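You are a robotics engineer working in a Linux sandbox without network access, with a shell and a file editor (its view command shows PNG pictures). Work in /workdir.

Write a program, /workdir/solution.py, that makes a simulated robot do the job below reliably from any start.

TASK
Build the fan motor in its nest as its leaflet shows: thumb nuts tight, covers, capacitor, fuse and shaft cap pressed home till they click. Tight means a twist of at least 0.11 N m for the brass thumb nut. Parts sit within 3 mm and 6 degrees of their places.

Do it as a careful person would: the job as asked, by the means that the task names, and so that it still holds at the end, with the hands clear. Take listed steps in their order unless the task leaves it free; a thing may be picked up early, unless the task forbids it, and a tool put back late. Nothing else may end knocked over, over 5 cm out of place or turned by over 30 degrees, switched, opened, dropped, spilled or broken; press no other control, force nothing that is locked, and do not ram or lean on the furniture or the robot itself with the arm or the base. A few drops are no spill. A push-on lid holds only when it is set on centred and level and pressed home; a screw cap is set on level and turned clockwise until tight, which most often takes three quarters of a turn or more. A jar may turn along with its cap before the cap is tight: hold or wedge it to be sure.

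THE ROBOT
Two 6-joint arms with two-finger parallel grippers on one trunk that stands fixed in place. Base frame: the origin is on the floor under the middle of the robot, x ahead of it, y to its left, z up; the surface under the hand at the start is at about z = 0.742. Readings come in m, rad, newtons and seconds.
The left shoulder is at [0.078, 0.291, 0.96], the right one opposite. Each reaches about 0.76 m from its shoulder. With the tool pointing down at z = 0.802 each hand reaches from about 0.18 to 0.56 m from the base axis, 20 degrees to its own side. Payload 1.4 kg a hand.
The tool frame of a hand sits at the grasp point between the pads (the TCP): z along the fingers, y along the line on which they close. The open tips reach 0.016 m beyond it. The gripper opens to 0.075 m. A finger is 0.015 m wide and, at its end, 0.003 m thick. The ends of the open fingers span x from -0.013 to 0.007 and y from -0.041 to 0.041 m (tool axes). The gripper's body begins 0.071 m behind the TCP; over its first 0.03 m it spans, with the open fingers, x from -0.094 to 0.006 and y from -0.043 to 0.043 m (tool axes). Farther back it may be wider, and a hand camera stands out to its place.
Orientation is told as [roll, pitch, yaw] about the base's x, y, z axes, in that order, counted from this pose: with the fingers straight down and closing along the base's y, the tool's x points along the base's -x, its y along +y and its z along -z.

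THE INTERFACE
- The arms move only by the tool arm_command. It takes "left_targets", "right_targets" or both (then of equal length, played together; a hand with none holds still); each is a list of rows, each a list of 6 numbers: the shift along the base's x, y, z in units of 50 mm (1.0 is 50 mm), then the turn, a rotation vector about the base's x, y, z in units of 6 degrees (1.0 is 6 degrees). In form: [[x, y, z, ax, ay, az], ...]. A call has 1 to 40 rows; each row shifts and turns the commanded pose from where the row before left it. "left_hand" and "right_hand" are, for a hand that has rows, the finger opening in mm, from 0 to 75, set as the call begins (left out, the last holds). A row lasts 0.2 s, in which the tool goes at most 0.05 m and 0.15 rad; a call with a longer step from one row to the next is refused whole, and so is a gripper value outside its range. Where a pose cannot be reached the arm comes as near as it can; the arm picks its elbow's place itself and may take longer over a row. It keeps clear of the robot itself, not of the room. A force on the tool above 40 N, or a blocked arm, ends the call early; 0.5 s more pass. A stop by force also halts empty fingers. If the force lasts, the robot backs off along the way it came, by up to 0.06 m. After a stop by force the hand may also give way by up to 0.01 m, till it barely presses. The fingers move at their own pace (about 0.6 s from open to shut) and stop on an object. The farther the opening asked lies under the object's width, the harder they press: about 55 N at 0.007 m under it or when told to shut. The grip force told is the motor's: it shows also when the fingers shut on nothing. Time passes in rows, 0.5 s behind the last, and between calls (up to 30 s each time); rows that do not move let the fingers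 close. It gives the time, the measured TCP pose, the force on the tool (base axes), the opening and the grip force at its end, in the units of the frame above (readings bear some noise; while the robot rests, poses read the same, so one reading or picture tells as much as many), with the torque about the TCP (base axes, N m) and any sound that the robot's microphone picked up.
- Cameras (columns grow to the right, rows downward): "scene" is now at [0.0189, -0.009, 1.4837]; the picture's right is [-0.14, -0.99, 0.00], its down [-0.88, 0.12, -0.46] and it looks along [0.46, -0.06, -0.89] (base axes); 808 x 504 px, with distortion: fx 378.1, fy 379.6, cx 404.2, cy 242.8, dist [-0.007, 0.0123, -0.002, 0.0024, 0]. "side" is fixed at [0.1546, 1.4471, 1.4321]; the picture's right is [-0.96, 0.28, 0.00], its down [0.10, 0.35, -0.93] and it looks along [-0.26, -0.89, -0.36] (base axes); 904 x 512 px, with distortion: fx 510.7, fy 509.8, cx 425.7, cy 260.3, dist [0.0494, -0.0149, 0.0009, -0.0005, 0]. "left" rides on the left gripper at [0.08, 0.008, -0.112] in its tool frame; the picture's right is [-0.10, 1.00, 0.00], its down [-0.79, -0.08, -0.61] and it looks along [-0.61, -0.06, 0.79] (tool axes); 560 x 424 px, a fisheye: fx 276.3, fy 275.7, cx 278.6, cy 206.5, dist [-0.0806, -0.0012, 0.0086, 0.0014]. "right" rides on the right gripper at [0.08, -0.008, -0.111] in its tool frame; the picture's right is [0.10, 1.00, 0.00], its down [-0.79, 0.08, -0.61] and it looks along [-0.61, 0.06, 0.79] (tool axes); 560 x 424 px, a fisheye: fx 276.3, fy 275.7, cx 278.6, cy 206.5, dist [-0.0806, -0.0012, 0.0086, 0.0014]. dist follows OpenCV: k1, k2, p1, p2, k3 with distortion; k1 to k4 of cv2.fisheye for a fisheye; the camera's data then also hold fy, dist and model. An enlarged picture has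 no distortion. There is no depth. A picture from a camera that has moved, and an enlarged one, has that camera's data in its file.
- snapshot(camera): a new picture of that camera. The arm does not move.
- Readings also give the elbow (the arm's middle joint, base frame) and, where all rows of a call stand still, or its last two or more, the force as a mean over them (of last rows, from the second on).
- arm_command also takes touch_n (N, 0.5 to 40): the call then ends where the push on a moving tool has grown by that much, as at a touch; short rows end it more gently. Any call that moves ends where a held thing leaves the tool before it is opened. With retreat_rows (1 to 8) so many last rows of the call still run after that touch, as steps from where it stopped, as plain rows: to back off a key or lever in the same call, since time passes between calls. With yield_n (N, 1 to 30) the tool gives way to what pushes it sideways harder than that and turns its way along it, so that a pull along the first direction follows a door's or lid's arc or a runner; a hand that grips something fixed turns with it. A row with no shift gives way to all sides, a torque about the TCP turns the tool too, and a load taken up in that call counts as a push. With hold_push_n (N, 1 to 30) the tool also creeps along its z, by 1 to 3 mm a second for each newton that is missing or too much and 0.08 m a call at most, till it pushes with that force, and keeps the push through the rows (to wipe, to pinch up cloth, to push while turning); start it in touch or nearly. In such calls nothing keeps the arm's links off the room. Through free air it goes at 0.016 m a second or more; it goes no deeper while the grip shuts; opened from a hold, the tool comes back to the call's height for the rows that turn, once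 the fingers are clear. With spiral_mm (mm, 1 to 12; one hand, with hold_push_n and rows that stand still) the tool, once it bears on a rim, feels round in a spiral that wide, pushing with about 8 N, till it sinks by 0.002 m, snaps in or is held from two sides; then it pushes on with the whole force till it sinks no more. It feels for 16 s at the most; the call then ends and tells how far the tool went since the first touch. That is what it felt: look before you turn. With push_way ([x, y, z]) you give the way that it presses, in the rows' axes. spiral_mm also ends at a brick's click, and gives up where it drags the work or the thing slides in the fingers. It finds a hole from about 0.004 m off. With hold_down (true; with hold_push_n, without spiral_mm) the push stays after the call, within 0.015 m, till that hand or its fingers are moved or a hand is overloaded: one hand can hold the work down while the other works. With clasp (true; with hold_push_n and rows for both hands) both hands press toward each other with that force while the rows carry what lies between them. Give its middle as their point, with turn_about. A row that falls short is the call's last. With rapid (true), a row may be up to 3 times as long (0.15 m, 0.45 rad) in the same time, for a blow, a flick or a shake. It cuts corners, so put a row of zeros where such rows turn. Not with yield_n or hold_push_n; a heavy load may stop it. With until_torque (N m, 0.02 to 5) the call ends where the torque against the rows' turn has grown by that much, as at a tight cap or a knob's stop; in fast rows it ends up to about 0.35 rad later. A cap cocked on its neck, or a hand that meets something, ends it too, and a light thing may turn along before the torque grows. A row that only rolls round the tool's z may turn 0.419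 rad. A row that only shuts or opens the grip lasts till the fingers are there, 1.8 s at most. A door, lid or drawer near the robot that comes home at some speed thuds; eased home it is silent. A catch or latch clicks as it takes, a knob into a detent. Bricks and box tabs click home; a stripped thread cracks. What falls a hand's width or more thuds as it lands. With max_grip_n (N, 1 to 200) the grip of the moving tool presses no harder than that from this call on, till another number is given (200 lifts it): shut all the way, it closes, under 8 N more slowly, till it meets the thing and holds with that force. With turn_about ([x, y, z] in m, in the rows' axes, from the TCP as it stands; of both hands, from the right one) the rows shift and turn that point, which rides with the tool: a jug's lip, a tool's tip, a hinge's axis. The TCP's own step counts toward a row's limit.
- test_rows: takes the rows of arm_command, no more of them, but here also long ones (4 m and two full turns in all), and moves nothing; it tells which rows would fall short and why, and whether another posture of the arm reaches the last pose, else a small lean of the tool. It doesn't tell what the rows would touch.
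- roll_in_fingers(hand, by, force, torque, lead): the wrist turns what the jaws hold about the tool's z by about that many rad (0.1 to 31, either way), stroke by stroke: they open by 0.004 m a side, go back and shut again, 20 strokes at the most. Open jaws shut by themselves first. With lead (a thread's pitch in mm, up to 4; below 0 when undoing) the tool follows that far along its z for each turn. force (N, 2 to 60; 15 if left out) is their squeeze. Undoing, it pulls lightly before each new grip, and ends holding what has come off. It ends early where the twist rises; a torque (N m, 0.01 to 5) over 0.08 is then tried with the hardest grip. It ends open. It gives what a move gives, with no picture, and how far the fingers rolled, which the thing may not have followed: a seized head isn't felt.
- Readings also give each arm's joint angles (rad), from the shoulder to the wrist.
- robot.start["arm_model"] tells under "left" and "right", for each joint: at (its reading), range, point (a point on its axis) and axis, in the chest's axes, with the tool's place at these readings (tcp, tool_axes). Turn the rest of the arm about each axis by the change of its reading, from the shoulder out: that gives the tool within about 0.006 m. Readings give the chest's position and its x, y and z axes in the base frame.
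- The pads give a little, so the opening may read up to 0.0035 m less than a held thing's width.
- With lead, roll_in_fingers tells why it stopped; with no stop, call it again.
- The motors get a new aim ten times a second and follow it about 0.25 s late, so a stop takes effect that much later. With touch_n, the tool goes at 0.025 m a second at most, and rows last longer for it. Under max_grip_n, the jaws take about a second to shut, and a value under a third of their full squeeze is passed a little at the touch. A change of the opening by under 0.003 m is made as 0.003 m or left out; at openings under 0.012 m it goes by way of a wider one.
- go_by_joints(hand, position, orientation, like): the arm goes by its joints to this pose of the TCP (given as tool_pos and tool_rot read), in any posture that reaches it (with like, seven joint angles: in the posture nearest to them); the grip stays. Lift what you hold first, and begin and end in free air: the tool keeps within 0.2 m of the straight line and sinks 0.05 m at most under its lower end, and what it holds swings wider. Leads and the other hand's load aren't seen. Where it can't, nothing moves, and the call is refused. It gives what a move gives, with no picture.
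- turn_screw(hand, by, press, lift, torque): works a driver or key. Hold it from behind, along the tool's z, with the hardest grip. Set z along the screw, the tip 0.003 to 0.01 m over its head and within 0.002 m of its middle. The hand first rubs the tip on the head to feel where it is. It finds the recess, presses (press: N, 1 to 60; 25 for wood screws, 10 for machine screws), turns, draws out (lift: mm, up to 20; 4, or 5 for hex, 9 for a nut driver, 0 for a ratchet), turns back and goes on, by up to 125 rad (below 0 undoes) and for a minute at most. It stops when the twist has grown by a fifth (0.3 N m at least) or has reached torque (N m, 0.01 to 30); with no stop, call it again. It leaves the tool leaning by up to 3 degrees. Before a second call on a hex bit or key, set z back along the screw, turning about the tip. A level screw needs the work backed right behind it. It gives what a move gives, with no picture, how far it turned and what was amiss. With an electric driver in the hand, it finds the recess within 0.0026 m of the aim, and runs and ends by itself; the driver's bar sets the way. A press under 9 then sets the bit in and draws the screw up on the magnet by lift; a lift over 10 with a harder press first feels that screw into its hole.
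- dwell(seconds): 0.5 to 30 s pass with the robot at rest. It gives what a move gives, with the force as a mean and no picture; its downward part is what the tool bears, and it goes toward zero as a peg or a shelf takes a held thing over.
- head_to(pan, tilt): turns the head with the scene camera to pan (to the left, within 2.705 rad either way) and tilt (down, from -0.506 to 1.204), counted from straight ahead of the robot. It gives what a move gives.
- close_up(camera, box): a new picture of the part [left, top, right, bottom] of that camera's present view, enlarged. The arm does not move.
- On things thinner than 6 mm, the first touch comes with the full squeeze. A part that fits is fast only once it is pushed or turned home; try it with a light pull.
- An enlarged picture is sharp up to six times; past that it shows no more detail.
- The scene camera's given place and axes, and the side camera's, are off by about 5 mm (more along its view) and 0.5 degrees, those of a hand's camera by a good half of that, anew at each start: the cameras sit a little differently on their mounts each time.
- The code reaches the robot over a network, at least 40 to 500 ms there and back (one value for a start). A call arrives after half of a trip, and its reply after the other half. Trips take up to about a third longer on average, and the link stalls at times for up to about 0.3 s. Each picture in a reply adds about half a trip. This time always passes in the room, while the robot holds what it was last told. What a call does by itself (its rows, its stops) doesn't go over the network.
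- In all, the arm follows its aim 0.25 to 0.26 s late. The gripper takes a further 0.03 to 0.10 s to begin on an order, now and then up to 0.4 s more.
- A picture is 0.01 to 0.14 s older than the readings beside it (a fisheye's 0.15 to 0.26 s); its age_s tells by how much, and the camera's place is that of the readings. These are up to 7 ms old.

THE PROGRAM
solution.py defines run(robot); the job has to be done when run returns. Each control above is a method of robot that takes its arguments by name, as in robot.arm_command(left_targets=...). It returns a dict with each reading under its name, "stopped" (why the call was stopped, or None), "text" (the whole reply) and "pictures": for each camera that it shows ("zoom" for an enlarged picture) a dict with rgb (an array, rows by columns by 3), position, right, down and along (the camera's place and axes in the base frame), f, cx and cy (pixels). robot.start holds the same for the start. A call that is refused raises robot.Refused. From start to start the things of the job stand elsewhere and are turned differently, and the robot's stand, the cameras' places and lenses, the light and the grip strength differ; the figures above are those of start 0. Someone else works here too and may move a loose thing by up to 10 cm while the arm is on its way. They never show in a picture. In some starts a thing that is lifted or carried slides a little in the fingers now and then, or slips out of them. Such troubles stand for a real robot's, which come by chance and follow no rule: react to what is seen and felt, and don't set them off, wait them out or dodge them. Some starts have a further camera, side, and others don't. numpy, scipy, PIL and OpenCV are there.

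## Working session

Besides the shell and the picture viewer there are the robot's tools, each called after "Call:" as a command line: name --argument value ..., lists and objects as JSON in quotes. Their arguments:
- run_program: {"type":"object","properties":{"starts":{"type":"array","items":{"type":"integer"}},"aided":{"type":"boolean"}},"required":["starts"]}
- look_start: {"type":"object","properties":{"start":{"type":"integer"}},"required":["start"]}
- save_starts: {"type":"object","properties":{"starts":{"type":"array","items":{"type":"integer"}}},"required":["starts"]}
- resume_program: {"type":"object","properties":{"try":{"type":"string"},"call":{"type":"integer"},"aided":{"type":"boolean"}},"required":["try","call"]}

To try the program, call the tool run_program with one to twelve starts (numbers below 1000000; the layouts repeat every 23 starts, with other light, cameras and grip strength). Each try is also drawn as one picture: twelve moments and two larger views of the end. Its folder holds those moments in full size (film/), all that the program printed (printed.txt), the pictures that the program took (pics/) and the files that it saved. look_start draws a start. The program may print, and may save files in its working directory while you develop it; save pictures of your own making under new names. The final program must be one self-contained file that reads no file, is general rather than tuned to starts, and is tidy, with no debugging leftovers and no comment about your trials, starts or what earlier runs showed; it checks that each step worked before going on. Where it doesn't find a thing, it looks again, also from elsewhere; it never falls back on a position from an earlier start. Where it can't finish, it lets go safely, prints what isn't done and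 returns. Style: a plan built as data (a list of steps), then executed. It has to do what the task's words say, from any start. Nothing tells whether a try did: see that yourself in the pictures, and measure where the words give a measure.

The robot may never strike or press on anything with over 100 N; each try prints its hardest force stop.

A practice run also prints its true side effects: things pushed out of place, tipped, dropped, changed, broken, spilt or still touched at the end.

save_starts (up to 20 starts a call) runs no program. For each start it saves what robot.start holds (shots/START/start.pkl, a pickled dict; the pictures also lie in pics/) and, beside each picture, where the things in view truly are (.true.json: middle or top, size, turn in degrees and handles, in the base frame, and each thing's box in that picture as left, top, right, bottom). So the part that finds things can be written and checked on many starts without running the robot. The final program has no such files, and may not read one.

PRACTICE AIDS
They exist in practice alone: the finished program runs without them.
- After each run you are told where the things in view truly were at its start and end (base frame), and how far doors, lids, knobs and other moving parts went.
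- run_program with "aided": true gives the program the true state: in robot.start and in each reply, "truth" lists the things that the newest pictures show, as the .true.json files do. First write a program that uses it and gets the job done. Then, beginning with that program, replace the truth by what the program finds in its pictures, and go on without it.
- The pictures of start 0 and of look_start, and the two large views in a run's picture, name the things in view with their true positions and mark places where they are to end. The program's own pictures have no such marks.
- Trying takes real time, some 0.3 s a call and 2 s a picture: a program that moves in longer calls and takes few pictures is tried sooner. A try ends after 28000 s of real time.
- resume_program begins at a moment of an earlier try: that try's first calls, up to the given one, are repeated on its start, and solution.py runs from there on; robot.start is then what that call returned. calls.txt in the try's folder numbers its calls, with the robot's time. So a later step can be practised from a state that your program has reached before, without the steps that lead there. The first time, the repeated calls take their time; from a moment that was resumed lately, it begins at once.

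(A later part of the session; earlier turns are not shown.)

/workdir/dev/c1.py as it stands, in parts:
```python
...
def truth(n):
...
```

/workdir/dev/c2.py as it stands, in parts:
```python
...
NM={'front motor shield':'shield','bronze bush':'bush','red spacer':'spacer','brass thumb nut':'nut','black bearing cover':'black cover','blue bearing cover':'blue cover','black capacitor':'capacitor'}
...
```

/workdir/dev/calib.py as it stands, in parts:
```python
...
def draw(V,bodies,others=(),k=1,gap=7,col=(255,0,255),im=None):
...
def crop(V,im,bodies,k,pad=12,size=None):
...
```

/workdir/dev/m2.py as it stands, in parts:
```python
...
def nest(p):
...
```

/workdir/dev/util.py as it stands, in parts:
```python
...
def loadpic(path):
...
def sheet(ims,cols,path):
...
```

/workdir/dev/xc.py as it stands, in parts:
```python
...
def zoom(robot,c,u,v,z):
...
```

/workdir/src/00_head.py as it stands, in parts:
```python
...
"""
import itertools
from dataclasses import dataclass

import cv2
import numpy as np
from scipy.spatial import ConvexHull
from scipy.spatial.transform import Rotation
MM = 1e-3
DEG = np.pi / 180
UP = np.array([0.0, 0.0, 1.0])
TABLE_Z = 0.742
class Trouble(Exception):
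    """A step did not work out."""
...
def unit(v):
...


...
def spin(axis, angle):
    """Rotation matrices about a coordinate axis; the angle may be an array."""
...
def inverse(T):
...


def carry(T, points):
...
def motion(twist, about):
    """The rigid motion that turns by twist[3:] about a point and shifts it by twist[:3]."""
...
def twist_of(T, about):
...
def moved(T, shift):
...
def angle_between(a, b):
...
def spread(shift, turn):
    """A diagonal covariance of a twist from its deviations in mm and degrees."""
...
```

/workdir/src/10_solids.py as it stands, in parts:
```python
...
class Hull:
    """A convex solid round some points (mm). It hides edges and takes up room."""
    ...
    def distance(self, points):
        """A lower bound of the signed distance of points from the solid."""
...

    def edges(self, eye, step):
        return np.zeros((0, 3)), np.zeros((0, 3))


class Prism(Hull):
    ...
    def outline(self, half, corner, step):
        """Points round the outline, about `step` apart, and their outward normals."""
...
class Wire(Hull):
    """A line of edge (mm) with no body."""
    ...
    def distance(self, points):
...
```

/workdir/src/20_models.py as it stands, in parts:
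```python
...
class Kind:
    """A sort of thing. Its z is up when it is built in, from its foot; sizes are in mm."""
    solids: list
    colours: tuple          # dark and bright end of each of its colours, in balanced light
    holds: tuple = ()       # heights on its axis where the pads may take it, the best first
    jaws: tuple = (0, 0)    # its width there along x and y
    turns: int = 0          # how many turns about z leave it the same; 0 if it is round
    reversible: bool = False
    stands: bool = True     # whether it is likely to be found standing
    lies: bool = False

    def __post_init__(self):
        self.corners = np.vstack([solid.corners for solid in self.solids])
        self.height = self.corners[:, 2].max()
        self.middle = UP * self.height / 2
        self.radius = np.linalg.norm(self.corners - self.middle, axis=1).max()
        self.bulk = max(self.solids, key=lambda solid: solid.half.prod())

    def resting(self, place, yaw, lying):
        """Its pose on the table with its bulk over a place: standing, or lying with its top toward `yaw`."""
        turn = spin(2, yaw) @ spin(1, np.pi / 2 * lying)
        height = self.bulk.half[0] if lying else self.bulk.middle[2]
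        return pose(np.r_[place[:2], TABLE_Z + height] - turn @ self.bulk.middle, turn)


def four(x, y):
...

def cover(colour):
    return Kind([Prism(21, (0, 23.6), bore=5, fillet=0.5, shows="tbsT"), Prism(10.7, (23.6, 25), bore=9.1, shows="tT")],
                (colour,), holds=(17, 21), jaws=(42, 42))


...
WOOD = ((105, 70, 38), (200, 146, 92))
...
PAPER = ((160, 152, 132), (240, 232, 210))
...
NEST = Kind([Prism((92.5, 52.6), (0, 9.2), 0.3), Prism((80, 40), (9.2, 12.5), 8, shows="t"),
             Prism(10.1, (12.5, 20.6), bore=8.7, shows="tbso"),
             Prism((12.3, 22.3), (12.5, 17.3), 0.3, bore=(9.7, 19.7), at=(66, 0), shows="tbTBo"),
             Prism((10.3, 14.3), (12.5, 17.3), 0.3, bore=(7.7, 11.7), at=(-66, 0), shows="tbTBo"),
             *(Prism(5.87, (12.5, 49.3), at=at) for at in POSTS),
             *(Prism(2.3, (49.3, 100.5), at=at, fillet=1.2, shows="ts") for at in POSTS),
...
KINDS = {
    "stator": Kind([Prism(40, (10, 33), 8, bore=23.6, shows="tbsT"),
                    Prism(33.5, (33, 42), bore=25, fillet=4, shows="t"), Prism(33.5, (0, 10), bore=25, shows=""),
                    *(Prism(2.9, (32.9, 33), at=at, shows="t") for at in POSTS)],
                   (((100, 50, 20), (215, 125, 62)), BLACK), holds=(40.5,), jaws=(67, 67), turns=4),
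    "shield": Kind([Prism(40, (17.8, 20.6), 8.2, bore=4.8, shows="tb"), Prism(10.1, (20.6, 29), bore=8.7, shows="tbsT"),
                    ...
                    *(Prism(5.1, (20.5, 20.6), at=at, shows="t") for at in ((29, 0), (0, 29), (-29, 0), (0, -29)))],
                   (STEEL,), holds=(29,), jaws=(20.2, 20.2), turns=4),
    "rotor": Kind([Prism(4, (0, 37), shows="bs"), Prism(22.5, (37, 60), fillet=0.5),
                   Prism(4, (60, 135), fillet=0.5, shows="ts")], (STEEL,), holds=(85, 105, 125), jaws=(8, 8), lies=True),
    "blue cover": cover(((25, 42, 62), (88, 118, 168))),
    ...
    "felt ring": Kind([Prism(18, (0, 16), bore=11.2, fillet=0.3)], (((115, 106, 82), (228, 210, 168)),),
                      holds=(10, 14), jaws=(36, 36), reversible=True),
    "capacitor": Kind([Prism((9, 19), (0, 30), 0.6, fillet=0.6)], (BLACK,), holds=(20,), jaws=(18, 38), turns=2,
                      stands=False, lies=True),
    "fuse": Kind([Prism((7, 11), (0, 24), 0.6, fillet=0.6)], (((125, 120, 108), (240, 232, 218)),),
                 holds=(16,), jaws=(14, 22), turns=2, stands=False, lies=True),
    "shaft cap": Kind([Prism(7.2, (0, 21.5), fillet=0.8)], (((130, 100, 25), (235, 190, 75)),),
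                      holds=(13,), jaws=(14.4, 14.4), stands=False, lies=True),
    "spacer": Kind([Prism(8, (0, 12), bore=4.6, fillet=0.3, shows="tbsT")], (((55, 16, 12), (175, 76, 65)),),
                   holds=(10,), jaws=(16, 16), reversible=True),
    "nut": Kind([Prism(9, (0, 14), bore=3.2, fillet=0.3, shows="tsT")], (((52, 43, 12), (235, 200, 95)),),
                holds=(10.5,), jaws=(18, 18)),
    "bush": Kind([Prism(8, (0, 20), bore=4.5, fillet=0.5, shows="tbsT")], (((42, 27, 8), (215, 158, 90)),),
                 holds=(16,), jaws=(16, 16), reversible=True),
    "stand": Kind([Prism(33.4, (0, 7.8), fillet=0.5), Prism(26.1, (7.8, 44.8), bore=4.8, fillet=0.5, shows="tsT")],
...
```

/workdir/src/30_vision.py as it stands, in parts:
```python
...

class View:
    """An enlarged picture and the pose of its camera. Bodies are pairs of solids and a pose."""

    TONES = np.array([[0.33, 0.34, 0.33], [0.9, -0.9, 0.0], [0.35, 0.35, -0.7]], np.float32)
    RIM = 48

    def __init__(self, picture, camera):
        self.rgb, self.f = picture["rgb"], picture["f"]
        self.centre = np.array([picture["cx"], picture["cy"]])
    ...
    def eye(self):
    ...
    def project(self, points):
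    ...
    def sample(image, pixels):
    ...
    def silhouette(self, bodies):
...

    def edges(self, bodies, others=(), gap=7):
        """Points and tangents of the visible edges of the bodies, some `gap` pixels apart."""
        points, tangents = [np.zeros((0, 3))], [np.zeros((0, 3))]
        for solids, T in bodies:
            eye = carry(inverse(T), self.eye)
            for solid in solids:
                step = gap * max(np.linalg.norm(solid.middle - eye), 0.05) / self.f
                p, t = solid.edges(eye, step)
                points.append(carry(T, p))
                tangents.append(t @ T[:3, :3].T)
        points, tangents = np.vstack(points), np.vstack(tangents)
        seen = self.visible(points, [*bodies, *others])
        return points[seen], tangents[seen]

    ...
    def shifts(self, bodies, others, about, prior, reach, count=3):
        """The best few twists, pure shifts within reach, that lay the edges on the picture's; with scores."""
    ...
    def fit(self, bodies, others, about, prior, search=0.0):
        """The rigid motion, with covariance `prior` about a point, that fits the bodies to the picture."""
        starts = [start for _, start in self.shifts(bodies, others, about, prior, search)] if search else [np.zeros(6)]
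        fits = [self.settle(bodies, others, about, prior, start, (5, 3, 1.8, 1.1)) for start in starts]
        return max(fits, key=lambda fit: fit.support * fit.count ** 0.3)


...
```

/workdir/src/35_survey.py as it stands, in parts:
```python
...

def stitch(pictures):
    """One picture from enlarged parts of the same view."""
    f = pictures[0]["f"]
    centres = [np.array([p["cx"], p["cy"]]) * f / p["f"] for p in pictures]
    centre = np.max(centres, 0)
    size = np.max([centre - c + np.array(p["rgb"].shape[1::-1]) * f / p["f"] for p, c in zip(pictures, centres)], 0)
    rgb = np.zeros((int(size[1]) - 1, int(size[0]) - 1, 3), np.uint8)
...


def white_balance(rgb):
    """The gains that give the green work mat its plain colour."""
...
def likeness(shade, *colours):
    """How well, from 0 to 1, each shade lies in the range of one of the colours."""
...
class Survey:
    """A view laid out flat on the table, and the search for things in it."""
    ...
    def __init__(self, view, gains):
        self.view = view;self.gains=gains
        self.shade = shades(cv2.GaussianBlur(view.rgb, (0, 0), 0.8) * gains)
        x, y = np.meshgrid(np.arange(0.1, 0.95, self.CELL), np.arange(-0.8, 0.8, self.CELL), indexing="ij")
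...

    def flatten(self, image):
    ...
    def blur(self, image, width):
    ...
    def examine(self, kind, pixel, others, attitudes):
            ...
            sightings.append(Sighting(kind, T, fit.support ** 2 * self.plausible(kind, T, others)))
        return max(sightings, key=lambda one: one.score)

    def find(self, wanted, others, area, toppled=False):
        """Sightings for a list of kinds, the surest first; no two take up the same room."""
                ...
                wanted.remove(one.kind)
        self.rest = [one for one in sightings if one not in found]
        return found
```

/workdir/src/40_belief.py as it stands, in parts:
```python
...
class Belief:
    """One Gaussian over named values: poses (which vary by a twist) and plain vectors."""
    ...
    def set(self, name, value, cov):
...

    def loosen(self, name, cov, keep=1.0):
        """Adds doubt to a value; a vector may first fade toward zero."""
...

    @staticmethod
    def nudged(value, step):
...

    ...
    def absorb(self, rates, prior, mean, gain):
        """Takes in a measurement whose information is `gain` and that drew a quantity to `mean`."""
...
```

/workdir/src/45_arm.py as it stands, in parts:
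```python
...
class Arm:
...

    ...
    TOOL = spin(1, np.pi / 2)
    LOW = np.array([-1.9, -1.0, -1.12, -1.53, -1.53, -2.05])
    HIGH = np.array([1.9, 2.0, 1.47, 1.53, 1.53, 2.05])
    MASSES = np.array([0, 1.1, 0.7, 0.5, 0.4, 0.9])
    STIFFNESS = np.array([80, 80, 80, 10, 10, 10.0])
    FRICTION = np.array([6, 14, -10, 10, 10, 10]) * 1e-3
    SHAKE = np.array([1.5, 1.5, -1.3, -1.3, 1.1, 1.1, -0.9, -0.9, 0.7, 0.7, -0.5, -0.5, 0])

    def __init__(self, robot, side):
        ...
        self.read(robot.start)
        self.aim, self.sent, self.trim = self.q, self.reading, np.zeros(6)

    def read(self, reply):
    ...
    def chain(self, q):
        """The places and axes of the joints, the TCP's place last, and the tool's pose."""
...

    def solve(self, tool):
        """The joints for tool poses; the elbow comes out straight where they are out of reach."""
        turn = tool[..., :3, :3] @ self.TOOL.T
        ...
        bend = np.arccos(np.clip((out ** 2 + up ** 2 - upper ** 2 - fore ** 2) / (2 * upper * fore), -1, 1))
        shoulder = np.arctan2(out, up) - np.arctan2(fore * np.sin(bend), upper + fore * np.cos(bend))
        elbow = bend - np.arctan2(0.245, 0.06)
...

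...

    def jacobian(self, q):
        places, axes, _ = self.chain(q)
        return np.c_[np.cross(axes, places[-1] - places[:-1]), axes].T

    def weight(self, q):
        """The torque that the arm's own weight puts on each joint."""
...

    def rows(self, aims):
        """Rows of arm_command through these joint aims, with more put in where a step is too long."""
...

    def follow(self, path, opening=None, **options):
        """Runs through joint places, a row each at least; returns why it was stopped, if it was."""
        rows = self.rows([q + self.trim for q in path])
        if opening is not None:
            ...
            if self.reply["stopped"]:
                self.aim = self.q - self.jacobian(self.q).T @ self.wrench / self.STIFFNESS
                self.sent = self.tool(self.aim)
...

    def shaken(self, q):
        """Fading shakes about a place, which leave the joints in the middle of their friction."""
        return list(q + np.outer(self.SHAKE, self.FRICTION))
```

View /workdir/pics/a.png

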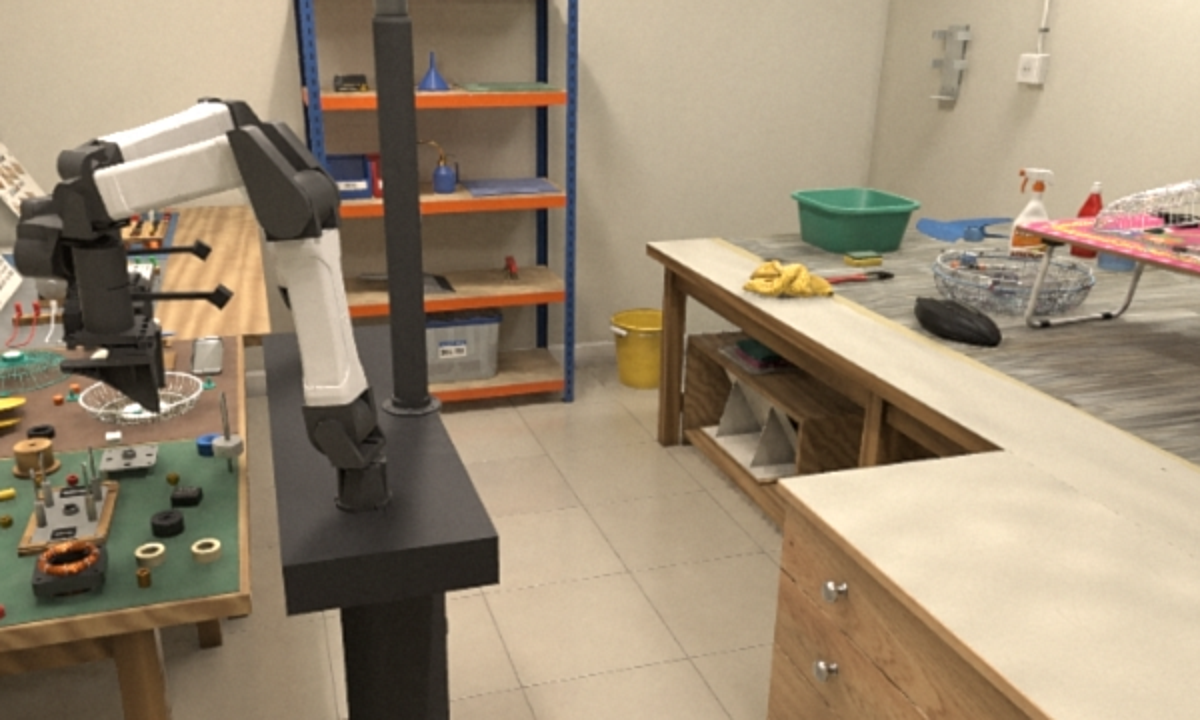

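```bash
cd /workdir && python - <<'E'
import re
s=open('src/00_head.py').read()
s=s.replace("import itertools\nfrom dataclasses import dataclass\n","import functools\nimport itertools\nfrom dataclasses import dataclass\n")
open('src/00_head.py','w').write(s)

s=open('src/10_solids.py').read()
s=s.replace('''    def edges(self, eye, step):
        """Points and tangents of the edges that face the eye."""''','''    def skin(self):
        """Points all over the solid's faces."""
        step = np.clip(self.half.min() / 3, 3 * MM, 7 * MM)
        heights = np.linspace(*self.z, int(np.ptp(self.z) / step) + 2)
        ring = self.outline(self.half, self.corner, step)[0]
        x, y = (np.linspace(-half, half, int(2 * half / step) + 2) for half in self.half)
        face = np.array([(*(self.at + (a, b)), self.z[1]) for a in x for b in y])
        return np.vstack([face[self.distance(face) < 0.1 * MM], *(ring + UP * z for z in heights)])

    def edges(self, eye, step):
        """Points and tangents of the edges that face the eye."""''')
open('src/10_solids.py','w').write(s)

s=open('src/30_vision.py').read()
a=s.index("        starts = [start for _, start");b=s.index("        fits = [self.settle")
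s=s[:a]+'''        starts = [np.zeros(6)]
        if search:
            ray, scored = unit(about - self.eye), []
            for way in (np.r_[ray, 0, 0, 0], np.r_[0, 0, 0, ray]):
                step = 1.3 * prior @ way / np.sqrt(way @ prior @ way)
                starts += [step, -step]
            for start in starts:
                tried = [(solids, motion(start, about) @ T) for solids, T in bodies]
                scored += [(score, start + shift)
                           for score, shift in self.shifts(tried, others, about + start[:3], prior, search, 2)]
            starts = [start for _, start in sorted(scored, key=lambda one: -one[0])[:3]]
'''+s[b:]
s=s.replace("fits = [self.settle(bodies, others, about, prior, start, (5, 3, 1.8, 1.1)) for start in starts]","fits = [self.settle(bodies, others, about, prior, start, (6, 4, 2.5, 1.6, 1.1)) for start in starts]")
open('src/30_vision.py','w').write(s)

s=open('src/45_arm.py').read()
s=s.replace("LOW = np.array([-1.9, -1.0, -1.12,","LOW = np.array([-1.9, -0.7, -1.17,")
s=s.replace("    MASSES = np.array([0, 1.1, 0.7, 0.5, 0.4, 0.9])\n","")
a=s.index("    def weight");b=s.index("    def rows");s=s[:a]+'''    def forcing(self, q, force, point, torque=(0, 0, 0)):
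        """What to add to the joints' aim so that a point of the tool pushes with a force."""
        return self.jacobian(q, point).T @ np.r_[force, torque] / self.STIFFNESS

'''+s[b:]
s=s.replace('''    def jacobian(self, q):
        places, axes, _ = self.chain(q)
        return np.c_[np.cross(axes, places[-1] - places[:-1]), axes].T''','''    def jacobian(self, q, point=(0, 0, 0)):
        places, axes, tool = self.chain(q)
        return np.c_[np.cross(axes, carry(tool, np.array(point)) - places[:-1]), axes].T''')
s=s.replace('''    def solve(self, tool):
        """The joints for tool poses; the elbow comes out straight where they are out of reach."""''','''    def solve(self, tool, least_bend=0.0):
        """The joints for tool poses; out of reach, the elbow comes out as straight as it may be."""''')
s=s.replace("        shoulder = np.arctan2(out, up)","        bend = np.maximum(bend, least_bend)\n        shoulder = np.arctan2(out, up)")
s=s.replace("self.aim, self.sent, self.trim = self.q, self.reading, np.zeros(6)","self.aim, self.sent = self.q, self.reading")
s=s.replace("rows = self.rows([q + self.trim for q in path])","rows = self.rows(np.clip(path, self.LOW - [0, 0.3, 0.1, 0, 0, 0], self.HIGH))")
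s=s.replace("self.aim = self.q - self.jacobian(self.q).T @ self.wrench / self.STIFFNESS","self.aim = self.q - self.forcing(self.q, self.wrench[:3], (0, 0, 0), self.wrench[3:])")
s=s[:s.index("\n    def shaken")]
s=s.replace('''    FRICTION = np.array([6, 14, -10, 10, 10, 10]) * 1e-3
    SHAKE = np.array([1.5, 1.5, -1.3, -1.3, 1.1, 1.1, -0.9, -0.9, 0.7, 0.7, -0.5, -0.5, 0])
''','')
open('src/45_arm.py','w').write(s)

s=open('src/20_models.py').read()
s=s.replace("holds: tuple = ()       # heights on its axis where the pads may take it, the best first","holds: tuple = ()       # how far down, as heights over its foot, the fingertips may reach; the best first")
s=s.replace("    lies: bool = False\n","    lies: bool = False\n    marks: tuple = ()       # places, with their normals, that differ in colour and so tell its ends apart\n    squeeze: float = 40.0   # N\n    weight: float = 0.0     # N\n")
s=s.replace("        self.bulk = max(","        self.skin = np.vstack([solid.skin() for solid in self.solids if np.ptp(solid.z) > MM])\n        self.bulk = max(")
for a,b in (("holds=(17, 21)","holds=(10, 14, 17)"),("holds=(40.5,)","holds=(34.5,)"),("holds=(29,)","holds=(22.2,)"),("holds=(85, 105, 125)","holds=(68, 90, 112)"),("holds=(10, 14), jaws=(36, 36), reversible=True","holds=(3, 8), jaws=(36, 36), reversible=True, squeeze=10"),
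  ("holds=(20,), jaws=(18, 38), turns=2,\n                      stands=False, lies=True","holds=(12,), jaws=(18, 38), turns=2,\n                      stands=False, lies=True, marks=label(9, 11, (19, 25))"),("holds=(16,), jaws=(14, 22), turns=2, stands=False, lies=True","holds=(9,), jaws=(14, 22), turns=2, stands=False, lies=True, marks=label(7, 7, (16.5, 20.5))"),
  ("holds=(13,), jaws=(14.4, 14.4), stands=False, lies=True","holds=(6,), jaws=(14.4, 14.4), stands=False, lies=True, squeeze=25,\n                      marks=tuple(((x, y, 0), -UP) for x, y in four(1.5, 1.5))"),("holds=(10,), jaws=(16, 16)","holds=(3.5,), jaws=(16, 16)"),("holds=(10.5,)","holds=(4,)"),("holds=(16,), jaws=(16, 16)","holds=(10.5,), jaws=(16, 16)")):
    assert a in s,a;s=s.replace(a,b)
s=s.replace("def cover(colour):",'''def label(x, y, z):
    """Marks for the large print near the top of a box's two broad faces."""
    return tuple(((side * x, across, up), (side, 0, 0))
                 for side in (1, -1) for across in np.linspace(-y, y, 15) for up in np.linspace(*z, 5))


def cover(colour):''')
s+='''
FINGER = [(6.5, 0, 16), (-5.5, 0, 16), (6.5, 3, 16), (-5.5, 3, 16), (-19, 0, 0), (-19, 7, 0), (7, 7, 0), (7, 0, -65),
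          (7, 29, -65), (7, 27, -48), (-64, 0, -42), (-64, 26, -42), (-90, 0, -65), (-90, 29, -65)]
FINGERTIPS = np.array([(6.5, 0, 16), (-5.5, 0, 16)]) * MM
PAD = np.array([-1, 0, 10]) * MM
OPEN_FINGERS = [Wire([(x, side * (37.5 + y), z) for x, y, z in line]) for side in (1, -1) for line in (
    [(6.3, 0, 15.6), (-4.5, 0, 15.5), (-12.2, 0, 7.5), (-18.9, 0, -0.6), (-31.8, 0, -20.7), (-45, 0, -40.8)],
    [(7.8, 1.8, 13.6), (7.8, 3, 7.6), (7.9, 4.2, -0.4)])]
HAND_BODY = [Hull(list(itertools.product(*box))) for box in (
    ((-97, 10), (-52, 52), (-64, -102)), ((-80, -8), (-36, 36), (-100, -270)),
    ((0, 80), (-16, 16), (-114, -134)), ((72, 102), (-23, 23), (-107, -138)))]


@functools.lru_cache(None)
def fingers(opening_mm):
    return [Hull([(x, side * (y + opening_mm / 2), z) for x, y, z in FINGER]) for side in (1, -1)]


def gripper(opening):
    return fingers(round(opening / MM)) + HAND_BODY
'''
open('src/20_models.py','w').write(s)
E
cat > src/50_hand.py <<'E'


# ---------------------------------------------------------------- a hand: an arm with its errors and its camera

class Hand(Arm):
    """Moves and looks in the table's true frame, by what is believed of the arm's errors."""

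    FRICTION = np.array([6, 14, -10, 10, 10, 10]) * 1e-3
    DRAG = np.array([4.5, 12, 8, 8, 7, 6]) * 1e-3
    SHAKE = np.array([1.5, 1.5, -1.3, -1.3, 1.1, 1.1, -0.9, -0.9, 0.7, 0.7, -0.5, -0.5, 0])
    PLAY = np.array([2, 2.5, 2.5, 2, 1.2, 1]) * 1e-3
    WANDER = np.array([3, 6, 8, 6, 4, 4]) * 1e-3
    CENTRE = np.array([0.5, 0, TABLE_Z])

    def __init__(self, robot, side, belief):
        super().__init__(robot, side)
        self.belief = belief
        first = robot.start["pictures"][side]
        self.lens = {key: first[key] for key in ("f", "cx", "cy", "dist")}
        self.offsets, self.wander, self.play, self.mount = ((side, n) for n in ("offsets", "wander", "play", "mount"))
        self.errors = ["stand", self.offsets, self.wander, self.play, self.mount]
        belief.set(self.offsets, np.zeros(6), np.diag(np.array([0.025, 0.025, 0.04, 0.06, 0.04, 0.05]) ** 2))
        belief.set(self.wander, np.zeros(6), np.diag(self.WANDER ** 2))
        belief.set(self.play, np.zeros(6), np.diag(self.PLAY ** 2))
        belief.set(self.mount, inverse(self.reading) @ camera_of(first), spread(3, 0.4))
        self.trim, self.burden = np.zeros(6), None
        self.calibrated = False

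    def error(self):
        return self.belief[self.offsets] + self.belief[self.wander] + self.belief[self.play]

    def true(self, q=None):
        """The tool's true pose at these joint readings, or now."""
        return motion(self.belief["stand"], self.CENTRE) @ self.tool((self.q if q is None else q) + self.error())

    def joints(self, tools):
        """The joint readings at which the tool truly has these poses."""
        error = self.error()
        least_bend = np.arctan2(0.245, 0.06) + self.LOW[2] + error[2]
        return self.solve(inverse(motion(self.belief["stand"], self.CENTRE)) @ tools, max(least_bend, 0.1)) - error

    def reaches(self, tools, margin=0.06):
        q = self.joints(tools)
        return (self.slack(q) > margin) & (q[..., 2] + self.error()[2] > self.LOW[2])

    def camera(self):
        return self.true() @ self.belief[self.mount]

    def picture(self, points, margin):
        """An enlarged view of some points and of a margin (m) round them."""
        local = carry(inverse(self.camera()), points)
        angle = np.minimum(np.arctan2(np.linalg.norm(local[:, :2], axis=1), local[:, 2]), 1.2)
        radius = self.lens["f"] * angle * (1 + self.lens["dist"][0] * angle ** 2)
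        pixels = np.array([self.lens["cx"], self.lens["cy"]]) + unit(local[:, :2]) * radius[:, None]
        pixels = np.clip(pixels, (70, 10), (490, 330))
        half = np.ptp(pixels, axis=0).max() / 2 + self.lens["f"] * margin / np.linalg.norm(local, axis=1).min()
        half = np.clip(half, 45, 165)
        middle = np.clip((pixels.min(0) + pixels.max(0)) / 2, half, (560 - half, 424 - half))
        box = np.r_[middle - half, middle + half].tolist()
        return View(self.robot.close_up(camera=self.side, box=box)["pictures"]["zoom"], self.camera())

    def bias(self, q):
        """What the aim must differ from the joints for the arm to carry itself and its load."""
        return self.trim + (self.forcing(q, UP * self.burden[0], self.burden[1]) if self.burden else 0)

    def send(self, aims, opening=None, **options):
        """Runs through joint aims, and lets the belief forget what the move has changed."""
        before, swing = self.q, np.ptp(np.r_[[self.q], aims], axis=0)
        stopped = self.follow(aims, opening, **options)
        travel = np.maximum(np.abs(self.q - before), swing - 2 * np.abs(self.FRICTION))
        for name, size, keep in ((self.play, self.PLAY, np.exp(-travel / 0.008)),
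                                 (self.wander, self.WANDER, np.full(6, np.exp(-np.linalg.norm(self.q - before) / 1.5)))):
            self.belief.fade(name, keep, size)
        return stopped

    def move(self, path, opening=None, **options):
        return self.send([q + self.bias(q) for q in path], opening, **options)

    def line(self, goal, step, start=None):
        """Joint places along a straight way of the tool."""
        start = self.true() if start is None else start
        twist = twist_of(goal @ inverse(start), start[:3, 3])
        count = int(max(np.linalg.norm(twist[:3]) / step, np.linalg.norm(twist[3:]) / 0.1)) + 1
        return self.joints(np.array([motion(twist * (k + 1) / count, start[:3, 3]) @ start for k in range(count)]))

    def settle(self, path, opening=None):
        """Runs a path in free air and ends with fading shakes, which take the joints through their friction."""
        if self.move([*path, *(path[-1] + np.outer(self.SHAKE, self.FRICTION))], opening):
            raise Trouble("the arm was stopped on its way: " + str(self.reply["stopped"]))
        miss = path[-1] - self.q
        self.trim += miss * np.clip(np.abs(miss / self.FRICTION) / 2, 0.25, 0.9)

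    def creep(self, path):
        """A slow path with a light tremor, so that the joints do not trail it."""
        return [*(path + 0.8 * np.outer(np.resize([1, 1, -1, -1], len(path)), self.FRICTION)), path[-1]]

    def nudge(self, point, shift):
        """Shifts a point of the tool a little by shoulder and wrist alone, while friction holds the rest."""
        joints = [1, 3, 4]
        rates = self.jacobian(self.q + self.error(), point)[:3, joints]
        step = np.zeros(6)
        step[joints] = np.linalg.solve(rates.T @ rates + 0.015 ** 2 * np.eye(3), rates.T @ shift)
        centre, way = self.q + self.bias(self.q), np.sign(step)
        lead = np.maximum((self.aim - centre) * way, self.DRAG)
        aim = np.where(np.abs(step) > 1e-3, centre + way * lead + step, self.aim)
        self.send([(self.aim + aim) / 2, aim])

    def grip(self, opening, squeeze=200):
        self.send([self.aim] * 2, opening, max_grip_n=squeeze)
E
python - <<'E'
s=open('/workdir/src/40_belief.py').read()
a=s.index("    def loosen");b=s.index("    @staticmethod")
s=s[:a]+'''    def loosen(self, name, cov):
        self.cov[np.ix_(self.slots[name], self.slots[name])] += cov

    def fade(self, name, keep, size):
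        """Lets a vector drift anew about zero, by up to `size`, keeping a share of what it was."""
        slot = self.slots[name]
        self.values[name] = self.values[name] * keep
        self.cov[slot] *= keep[:, None]
        self.cov[:, slot] *= keep
        self.loosen(name, np.diag(size ** 2 * (1 - keep ** 2)))

'''+s[b:]
open('/workdir/src/40_belief.py','w').write(s)
s=open('/workdir/src/30_vision.py').read()
s=s.replace("class View:",'''def camera_of(picture):
    axes = np.array([picture["right"], picture["down"], picture["along"]]).T
    return pose(picture["position"], Rotation.from_matrix(axes).as_matrix())


class View:''')
s=s.replace("    def edges(self, bodies, others=(), gap=7):",'''    def marked(self, kind, T):
        """How much more than a plain face the kind's marks stand out from its colour, if it has this pose."""
        places, normals = (np.array(column, float) for column in zip(*kind.marks))
        places, normals = carry(T, places * MM), normals @ T[:3, :3].T
        facing = (normals * unit(self.eye - places)).sum(1)
        if facing.max() < 0.15:
            return 0.0
        own = np.median(self.sample(self.tones, self.project(carry(T, kind.skin * 0.7 + kind.middle * 0.3)))[:, 0])
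        seen = self.sample(self.tones, self.project(places[facing > 0.15]))[:, 0]
        return (np.sqrt(np.mean(((seen - own) / (own + 20)) ** 2)) - 0.3) * facing.max()

    def edges(self, bodies, others=(), gap=7):''')
open('/workdir/src/30_vision.py','w').write(s)
s=open('/workdir/src/35_survey.py').read()
s=s.replace("self.view = view;self.gains=gains\n","self.view = view\n")
import re
s=re.sub(r"        self.dbg=.*\n","",s)
s=s.replace('''        return max(sightings, key=lambda one: one.score)
''','''        best = max(sightings, key=lambda one: one.score)
        if kind.marks and best.score > 0.1:
            best.pose = self.right_way_round(kind, best.pose, others)
        return best

    def right_way_round(self, kind, T, others):
        """Of the ways in which a marked thing could lie within the same outline, the one its marks show."""
        middle = carry(T, kind.middle)
        ways = 4 if abs(kind.height / 2 - kind.bulk.half[1]) < 2 * MM else 2
        T = max((motion(np.r_[0, 0, 0, UP * 2 * np.pi * k / ways], middle) @ T for k in range(ways)),
                key=lambda one: self.view.marked(kind, one))
        return self.view.fit([(kind.solids, T)], others, middle, spread((3, 3, 0.3), (0.2, 0.2, 4))).motion @ T

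    def leaflet(self, nest):
        """The pose of the leaflet behind the nest: its foot runs along x, and it leans toward y."""
        paper = self.blur(likeness(self.flat, PAPER) * self.seen, 3 * MM)
        facing = spin(2, 0 if nest[0, 1] > 0 else np.pi)

        def step(T, along):
            cells = [(carry(T, np.c_[along, np.full((len(along), 2), (y, 0))]) - self.cells[0, 0]) / self.CELL
                     for y in (8 * MM, -8 * MM)]
            behind, before = (self.view.sample(paper, c[:, 1::-1]) for c in cells)
            return behind - before

        feet = (nest @ pose(turn=facing) @ pose((0, back, 0), spin(2, turn * DEG))
                for back in np.arange(0.07, 0.35, 0.004) for turn in range(-15, 16, 2))
        foot = max(feet, key=lambda T: step(T, np.linspace(-0.12, 0.2, 30)).sum())
        along = np.arange(-0.45, 0.45, 0.005)
        return foot @ pose((along[np.argmax(np.convolve(step(foot, along), np.ones(85), "same"))], 0, 0))
''')
s=s.replace("        self.rest = [one for one in sightings if one not in found]\n","        self.rest = [one for one in sightings if one not in found]\n")
open('/workdir/src/35_survey.py','w').write(s)
s=open('/workdir/src/20_models.py').read()
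s=s.replace("\nFINGER = [",'''
LEAFLET = Hull([(x, y, z) for x in (-215, 215) for y, z in ((0, 0), (160, 260), (165, 0))])
LEAFLET_FACE = np.array([(x, 0.615 * z, z) for x in np.arange(-0.215, 0.22, 0.012) for z in np.arange(0, 0.265, 0.012)])
SHELF = Hull(list(itertools.product((-110, 168), (-435, 435), (800, 863))))
SHELF_EDGE = np.array([(x, y, z) for y in np.arange(-0.435, 0.44, 0.015) for x, z in (
    *((0.168, z) for z in np.linspace(0.8, 0.863, 5)), *((x, 0.863) for x in np.arange(0.033, 0.16, 0.015)))])

FINGER = [''')
open('/workdir/src/20_models.py','w').write(s)
E
cat > src/55_bench.py <<'E'


# ---------------------------------------------------------------- the bench: where things are

@dataclass(eq=False)
class Thing:
    name: str
    kind: Kind
    holder: object = None
    built: bool = False
    lost: bool = True


class Bench:
    """The nest, the things round it and the hands. The nest, as first seen, fixes the frame."""

    ON_TABLE = spread((3, 3, 0.3), (0.4, 0.4, 3))

    def __init__(self, robot, names):
        self.robot, self.belief = robot, Belief()
        self.belief.set("stand", np.zeros(6), spread((7, 7, 1), (0.1, 0.1, 0.8)))
        self.hands = [Hand(robot, side, self.belief) for side in ("left", "right")]
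        self.nest = Thing("nest", NEST, built=True)
        self.things = [self.nest, *(Thing(name, KINDS[name]) for name in [*names, "stand"])]
        self.leaflet = self.clutter = self.free = None

    def pose(self, thing):
        return thing.holder.true() @ self.belief[thing] if thing.holder else self.belief[thing]

    def put(self, thing, T, cov, holder=None):
        self.belief.set(thing, T, cov)
        thing.holder, thing.lost = holder, False

    def present(self, but=()):
        return [thing for thing in self.things if not thing.lost and thing not in but]

    def bodies(self, things):
        return [(thing.kind.solids, self.pose(thing)) for thing in things]

    # ------------------------------------------------------------ looking from the head

    def overview(self):
        """The table as the head camera sees it, stitched from four enlarged pictures."""
        height, width = self.robot.start["pictures"]["scene"]["rgb"].shape[:2]
        boxes = [np.array([u, v, u + 1 / 3, v + 1 / 3]) * ([width, height] * 2) for u in (0.17, 0.497) for v in (0.2, 0.525)]
        picture = stitch([self.robot.close_up(camera="scene", box=box.tolist())["pictures"]["zoom"] for box in boxes])
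        return Survey(View(picture, camera_of(picture)), white_balance(picture["rgb"]))

    def survey(self):
        """Finds the nest if it is not known yet, and every loose thing anew."""
        survey = self.overview()
        if self.nest.lost:
            found = survey.find([NEST], [], survey.seen)
            if not found:
                raise Trouble("the nest is not in sight")
            self.put(self.nest, found[0].pose, spread(0.01, 0.001))
            self.leaflet = survey.leaflet(found[0].pose)
        loose = [thing for thing in self.things if not thing.built and not thing.holder]
        for thing in loose:
            thing.lost = True
        self.search(survey, loose)
        self.search(survey, [thing for thing in loose if thing.lost], toppled=True)
        self.chart(survey)

    def fixed(self):
        return [([LEAFLET], self.leaflet), ([SHELF], np.eye(4))]

    def search(self, survey, things, toppled=False):
        """Looks for lost things on the table round the nest."""
        area = np.linalg.norm(survey.cells - self.pose(self.nest)[:3, 3], axis=-1) < 0.48
        known = self.bodies(self.present()) + self.fixed()
        things = list(things)
        for one in survey.find([thing.kind for thing in things], known, area, toppled):
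            thing = next(thing for thing in things if thing.kind is one.kind)
            things.remove(thing)
            self.put(thing, one.pose, self.ON_TABLE)

    def chart(self, survey):
        """Notes the free mat, and as clutter whatever else stands on it."""
        view = survey.view
        mat = survey.blur(survey.mat, 2 * MM) > 0.35
        hull = cv2.convexHull(cv2.findNonZero(cv2.erode(np.uint8(mat), np.ones((15, 15)))))
        table = cv2.fillConvexPoly(np.zeros(mat.shape, np.uint8), hull, 1) > 0
        known = cv2.dilate(survey.flatten(view.silhouette(self.bodies(self.present()))), np.ones((11, 11))) > 0
        hidden = cv2.dilate(survey.flatten(view.silhouette(self.fixed())), np.ones((11, 11))) > 0
        bare = np.maximum(survey.mat, likeness(survey.flat, WOOD))
        clutter = (survey.blur(bare, 2 * MM) < 0.25) & table & survey.seen & ~known & ~hidden
        clutter &= np.linalg.norm(survey.cells - self.pose(self.nest)[:3, 3], axis=-1) < 0.55
        cells = survey.cells[::3, ::3][clutter[::3, ::3]]
        heights = np.clip(survey.blur(clutter, 12 * MM)[::3, ::3][clutter[::3, ::3]] * 0.1, 0.015, 0.055)
        self.clutter = np.vstack([cells + np.outer(heights * share, UP) for share in (0.5, 1)])
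        room = cv2.distanceTransform(np.uint8(table & ~clutter & ~hidden & survey.seen), cv2.DIST_L2, 5) * survey.CELL
        even = cv2.erode(np.uint8(mat | known), np.ones((15, 15))) > 0
        self.free = np.c_[survey.cells[::5, ::5][even[::5, ::5]], room[::5, ::5][even[::5, ::5]]]

    # ------------------------------------------------------------ looking from a hand

    def in_the_way(self, hand, view, thing):
        """The bodies that could hide a part of the thing."""
        def cone(one):
            ray = carry(self.pose(one), one.kind.middle) - view.eye
            return ray, np.arcsin(min(1, one.kind.radius / np.linalg.norm(ray)))

        ray, width = cone(thing)
        near = [one for one in self.present([thing]) if angle_between(cone(one)[0], ray) < cone(one)[1] + width]
        return self.bodies(near) + [(gripper(hand.width)[:3], hand.true())]

    def study(self, hand, view, thing, need=0.5):
        """Fits a thing to a hand's picture; if enough of its edges are there, the belief learns from it."""
        view.camera, T = hand.camera(), self.pose(thing)
        about = carry(T, thing.kind.middle)
        rates = self.belief.rates([*hand.errors, thing], lambda: twist_of(
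            view.camera @ inverse(hand.camera()) @ self.pose(thing) @ inverse(T), about))
        prior = rates @ self.belief.cov @ rates.T + spread(0.1, 0.1)
        reach = 3 * np.sqrt(np.linalg.eigvalsh(prior[:3, :3])[-1])
        search = reach if reach * view.f / np.linalg.norm(about - view.eye) > 14 else 0
        fit = view.fit([(thing.kind.solids, T)], self.in_the_way(hand, view, thing), about, prior, search)
        if fit.support < need:
            return False
        self.belief.absorb(rates, prior, twist_of(fit.motion, about), fit.gain)
        return True

    def look(self, hand, thing, *others, doubt=None, points=None, margin=10 * MM):
        """Takes a picture of a thing and fits it, and then others; tells whether the thing was there.

        If it does not fit as expected, it is sought once more with `doubt` added to its pose.
        """
        view = hand.picture(carry(self.pose(thing), thing.kind.corners) if points is None else points, margin)
        seen = self.study(hand, view, thing)
        if not seen and doubt is not None:
            self.belief.loosen(thing, doubt)
            seen = self.study(hand, view, thing)
        for other in others:
            self.study(hand, view, other)
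        self.view = view
        return seen

    def orient(self, hand, *others):
        """Finds where the hand truly is, by the nest."""
        if not self.look(hand, self.nest, *others):
            self.belief.loosen(hand.wander, np.diag((2 * hand.WANDER) ** 2))
            if not self.look(hand, self.nest, *others):
                raise Trouble("the hand's camera does not find the nest")

    def aim_camera(self, hand):
        """Finds how the camera sits on the hand, by the open fingers."""
        T = hand.true()
        view = hand.picture(carry(T, np.vstack([wire.corners for wire in OPEN_FINGERS])), 10 * MM)
        rates = self.belief.rates([hand.mount], lambda: twist_of(view.camera @ inverse(hand.camera()), T[:3, 3]))
        prior = rates @ self.belief.cov @ rates.T + spread(0.1, 0.05)
        fit = view.fit([(OPEN_FINGERS, T)], [], T[:3, 3], prior, 10 * MM)
        if fit.support > 0.7:
            self.belief.absorb(rates, prior, twist_of(fit.motion, T[:3, 3]), fit.gain)
        return fit.support > 0.7

    # ------------------------------------------------------------ room

    def obstacles(self, but=()):
        """Points on everything that a hand must keep off, each with the distance to keep from it."""
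        clouds = [(carry(self.pose(thing), thing.kind.skin), 0 if thing.built or not thing.kind.holds else 2 * MM)
                  for thing in self.present(but) if not thing.holder]
        clouds += [(carry(self.leaflet, LEAFLET_FACE), 8 * MM), (SHELF_EDGE, 15 * MM), (self.clutter, 3 * MM)]
        return np.vstack([np.c_[points, np.full(len(points), keep)] for points, keep in clouds])


def clearance(solids, T, obstacles, enough=0.03):
    """How far some solids at a pose are from the table and the obstacles, up to `enough`."""
    gap = enough
    for solid in solids:
        corners = carry(T, solid.corners)
        low, high = corners.min(0) - enough - 0.015, corners.max(0) + enough + 0.015
        near = obstacles[obstacles[:, 2] > low[2]]
        near = near[(near[:, 0] > low[0]) & (near[:, 0] < high[0]) & (near[:, 1] > low[1]) & (near[:, 1] < high[1])]
        gaps = solid.distance((near[:, :3] - T[:3, 3]) @ T[:3, :3]) - near[:, 3]
        gap = min(gap, corners[:, 2].min() - TABLE_Z, gaps.min(initial=enough))
    return gap
E
cat > src/60_planner.py <<'E'


# ---------------------------------------------------------------- choosing grasps

DOWN = np.diag([-1.0, 1, -1])


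@dataclass
class Grasps:
    """Tool poses in a thing's frame. Those of one family hold it alike, by its symmetry."""
    tools: np.ndarray
    family: np.ndarray
    width: np.ndarray
    cost: np.ndarray


@functools.lru_cache(None)
def grasps_of(kind):
    rows = []
    for step, lean, (rank, hold) in itertools.product(range(24), range(-33, 34), enumerate(kind.holds)):
        if kind.jaws[0] != kind.jaws[1] and step % 6:
            continue
        turn = spin(1, -lean * 4 * DEG) @ DOWN
        tips = (FINGERTIPS - PAD) @ turn.T
        beyond = max(0, (tips[:, 0] * np.sign(lean)).max() - kind.bulk.half[step // 6 % 2] + 2.5 * MM)
        place = np.array([-np.sign(lean) * beyond, 0, hold * MM - tips[:, 2].min()]) - turn @ PAD
        family = (step % (24 // kind.turns if kind.turns else 1) * 67 + lean + 33) * len(kind.holds) + rank
        rows.append((pose(turn=spin(2, step * 15 * DEG)) @ pose(place, turn), family,
                     kind.jaws[1 - step // 6 % 2] * MM, 0.4 * rank))
    return Grasps(*(np.array(column) for column in zip(*rows)))


class Station:
    """A resting pose of a thing, and for one hand the cost of each grasp there.

    The costs are first those of reach and posture; room for the hand is checked only when asked.
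    """

    def __init__(self, hand, kind, T, grasps, rise, spare, obstacles, cost=0.0):
        self.hand, self.kind, self.pose, self.grasps = hand, kind, T, grasps
        self.rise, self.spare, self.obstacles = rise, spare, obstacles
        tools = T @ grasps.tools
        pitch = np.arctan2(-tools[:, 2, 0], -tools[:, 2, 2])
        self.index = np.nonzero((np.abs(tools[:, 2, 1]) < 0.2) & (pitch > -46 * DEG) & (pitch < 85 * DEG))[0]
        self.tools, pitch = tools[self.index], pitch[self.index]
        lowest = (self.tools[:, 2, :3] @ np.vstack([s.corners for s in gripper(0.04)]).T).min(1) + self.tools[:, 2, 3]
        ends = np.array([self.tools, pose(UP * rise) @ self.tools])
        slack = hand.slack(hand.joints(ends)).min(0)
        self.cost = (cost + grasps.cost[self.index] + ((pitch - 12 * DEG) / (35 * DEG)) ** 2
                     + 2 * np.clip(1 - slack / 0.35, 0, 1) ** 2 + 0.1 * (hand.joints(self.tools)[:, 4:] ** 2).sum(1))
        self.cost[~hand.reaches(ends).all(0) | (lowest < TABLE_Z)] = np.inf
        self.checked = np.zeros(len(self.index), bool)
        self.tally()

    def tally(self):
        self.best = np.full(self.grasps.family.max() + 1, np.inf)
        np.minimum.at(self.best, self.grasps.family[self.index], self.cost)

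    def choice(self, family):
        return np.argmin(np.where(self.grasps.family[self.index] == family, self.cost, np.inf))

    def opening(self, k):
        return min(0.075, self.grasps.width[self.index[k]] + self.spare)

    def check(self, k):
        """Adds the cost of a tight spot to a grasp; tells whether that had been done before."""
        if self.checked[k]:
            return True
        own = carry(self.pose, self.kind.skin)
        obstacles = np.r_[self.obstacles, np.c_[own, np.zeros(len(own))]]
        gap = 0.01
        for rise in (0, self.rise):
            if gap > 0.7 * MM:
                gap = min(gap, clearance(gripper(self.opening(k)), moved(self.tools[k], UP * rise), obstacles, 0.006))
        self.cost[k] += 3 * max(0, 1 - gap / (4 * MM)) ** 2 if gap > 0.7 * MM else np.inf
        self.checked[k] = True
        self.tally()
        return False


@dataclass
class Carry:
    """One hand takes a thing by a grasp and sets it down, in the end with the tool at `tool`."""
    hand: Hand
    grasp: np.ndarray
    width: float
    opening: float
    goal: np.ndarray
    tool: np.ndarray
    final: bool
    cost: float


def cheapest_carry(starts, goals, stops=(), most=1):
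    """The first carry of the cheapest way from a start to a goal, in up to `most` carries by way of stops.

    Starts, goals and stops are lists of places, each a list of one Station for each hand.
    """
    places = [*starts, *stops, *goals]
    is_stop = np.array([0] * len(starts) + [1] * len(stops) + [0] * len(goals), bool)
    table = np.array([np.concatenate([station.best for station in place]) for place in places])
    families = len(places[0][0].best)
    while True:
        reached = np.r_[np.zeros(len(starts)), np.full(len(places) - len(starts), np.inf)]
        trail, ends = [], []
        for _ in range(most):
            taken = reached[:, None] + table
            source = taken.argmin(0)
            set_down = taken.min(0) + table + 2.5
            trail.append((source, set_down.argmin(1)))
            ends.append(set_down.min(1)[-len(goals):])
            reached = np.where(is_stop, set_down.min(1), np.inf)
        count, goal = np.unravel_index(np.argmin(ends), np.shape(ends))
        cost = ends[count][goal]
        if not np.isfinite(cost):
            return None
        place, settled = len(places) - len(goals) + goal, True
        for source, column in trail[count::-1]:
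            hand, family = divmod(column[place], families)
            pair = []
            for index in (place, source[column[place]]):
                station = places[index][hand]
                pair.append((station, station.choice(family)))
                settled &= station.check(pair[-1][1])
                table[index, hand * families:(hand + 1) * families] = station.best
            place = index
        if settled:
            (to, j), (start, i) = pair
            return Carry(start.hand, start.grasps.tools[start.index[i]], start.grasps.width[start.index[i]],
                         start.opening(i), to.pose, to.tools[j], count == 0, cost)


def free_spots(bench, thing, count):
    """Roomy places on the mat, well apart, to set a thing down for a new grasp."""
    others = bench.obstacles([thing])[::3]
    spots, room = bench.free[:, :3], bench.free[:, 3]
    room = np.minimum(room, cKDTree(others[:, :2]).query(spots[:, :2])[0])
    reach = np.min([np.linalg.norm(spots[:, :2] - hand.base[:2], axis=1) for hand in bench.hands], 0)
    merit = np.minimum(room, 0.07) - 0.15 * np.abs(reach - 0.38)
    merit[room < thing.kind.bulk.half.max() + 0.015] = -np.inf
    chosen = []
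    while len(chosen) < count and np.isfinite(merit.max()):
        chosen.append(spots[merit.argmax()])
        merit[np.linalg.norm(spots - chosen[-1], axis=1) < 0.07] = -np.inf
    return chosen


def plan_carry(bench, thing, goals, rise):
    """How to begin bringing a thing to one of its goals (poses with costs), which are entered from `rise` above."""
    kind, T, grasps = thing.kind, bench.pose(thing), grasps_of(thing.kind)
    obstacles = bench.obstacles([thing])
    lying = abs(T[2, 2]) < 0.7
    if lying and not kind.turns:
        T = T @ pose(turn=spin(2, np.arctan2(-T[2, 1], -T[2, 0])))

    def place(T, rise, spare, cost=0.0):
        return [Station(hand, kind, T, grasps, rise, spare, obstacles, cost) for hand in bench.hands]

    starts = [place(T, 0.035, 14 * MM), place(T, 0.035, 8 * MM, 1.0)]
    ends = [place(goal, rise - goal[2, 3] + goals[0][0][2, 3], 7 * MM, cost) for goal, cost in goals]
    direct = cheapest_carry(starts, ends)
    if direct and direct.cost < 6:
        return direct
    stops = []
    for spot in free_spots(bench, thing, 8):
        if kind is not KINDS["rotor"]:
            yaws = np.arange(0, 2 * np.pi / kind.turns, 15 * DEG) if kind.turns else [0]
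            stops += [place(kind.resting(spot, yaw, False), 0.035, 14 * MM) for yaw in yaws]
        if lying:
            stops += [place(kind.resting(spot, yaw, True), 0.035, 14 * MM) for yaw in np.arange(0, 2 * np.pi, 20 * DEG)]
    return cheapest_carry(starts, ends, stops, 4)
E
sed -i 's/from scipy.spatial import ConvexHull/from scipy.spatial import ConvexHull, cKDTree/' src/00_head.py; python dev/build.py
cat > dev/p1.py <<'E'
from c2 import *
import time,os
NAMES=['fuse','capacitor','bush','felt ring','black cover','spacer','stator','rotor','spacer','shield','nut','nut','nut','nut','bush','felt ring','blue cover','shaft cap']
class Fake:
    def __init__(s,n):
        s.start=pickle.load(open(f'/workdir/shots/{n}/start.pkl','rb'));s.k=-1
        d=glob.glob(f'/workdir/runs/009_start{n}/data.pkl')
        s.tiles=pickle.load(open(d[0],'rb'))['tiles'] if d else [loadpic(f) for f in sorted(glob.glob(f'/workdir/runs/004_start{n}/pics/*zoom.png'))]
    def close_up(s,camera,box): s.k+=1;return {'pictures':{'zoom':s.tiles[s.k%4]}}
def bench(n):
    B=Bench(Fake(n),NAMES);B.survey();return B
if __name__=='__main__':
  ims=[]
  for n in map(int,sys.argv[1:]):
    t0=time.time();B=bench(n);TR=truth(n);out=[];V=B.overview().view
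    for t in B.things[1:]:
        if t.lost:out.append(t.name+' LOST');continue
        c=carry(B.pose(t),t.kind.middle);d=[np.linalg.norm(c-x['centre']) for x in TR if NM.get(x['name'],x['name'])==t.name]
        if d and min(d)>.02:out.append(t.name+' off %.0f'%(min(d)*1e3))
        if (B.pose(t)[2,2]<.5) and not t.kind.lies:out.append(t.name+' lying')
    print(n,out,len(B.clutter),'%.1fs'%(time.time()-t0))
    bs=B.bodies(B.present());im=draw(V,bs,(),1,gap=4)
    for P,c in((carry(B.leaflet,LEAFLET_FACE[::7]),(0,0,255)),(B.clutter[:len(B.clutter)//2]*[1,1,0]+[0,0,.742],(255,0,0))):
        for u in V.project(P):cv2.circle(im,tuple(u.astype(int)),1,c,-1)
    for t in B.present():
        if t.kind.marks:cv2.circle(im,tuple(V.project(carry(B.pose(t),UP*t.kind.height*1.2)).astype(int)),4,(0,255,255),-1)
    for p in free_spots(B,B.things[1],8):cv2.circle(im,tuple(V.project(p).astype(int)),8,(255,255,0),2)
    ims.append(crop(V,im,bs,1,pad=70,size=850))
  sheet(ims[:2],2,'/workdir/pics/a.png')
E
python dev/p1.py 0 7 1 2 3 4 5 6 8 9 10 11 12 19
```

```text
0 ['felt ring LOST', 'felt ring LOST'] 2522 9.1s
7 ['fuse LOST', 'felt ring LOST'] 1446 9.0s
1 ['felt ring LOST', 'felt ring LOST'] 1508 9.9s
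2 [] 1464 9.0s
3 ['felt ring LOST', 'felt ring LOST'] 2510 10.1s
4 ['felt ring LOST', 'felt ring LOST'] 2732 9.6s
5 ['spacer lying', 'nut LOST', 'bush LOST'] 1254 10.1s
6 ['felt ring LOST'] 1590 9.4s
8 ['felt ring LOST', 'felt ring LOST'] 2432 9.3s
9 ['rotor off 73'] 1934 7.8s
10 ['felt ring off 328', 'felt ring lying', 'felt ring off 353', 'felt ring lying'] 1848 9.1s
11 ['fuse LOST', 'felt ring off 500', 'felt ring lying', 'rotor LOST', 'nut off 214', 'nut lying', 'felt ring LOST'] 2924 11.3s
12 ['nut LOST', 'felt ring off 365', 'felt ring lying'] 1604 8.9s
19 ['felt ring LOST', 'felt ring LOST'] 1424 8.8s
```

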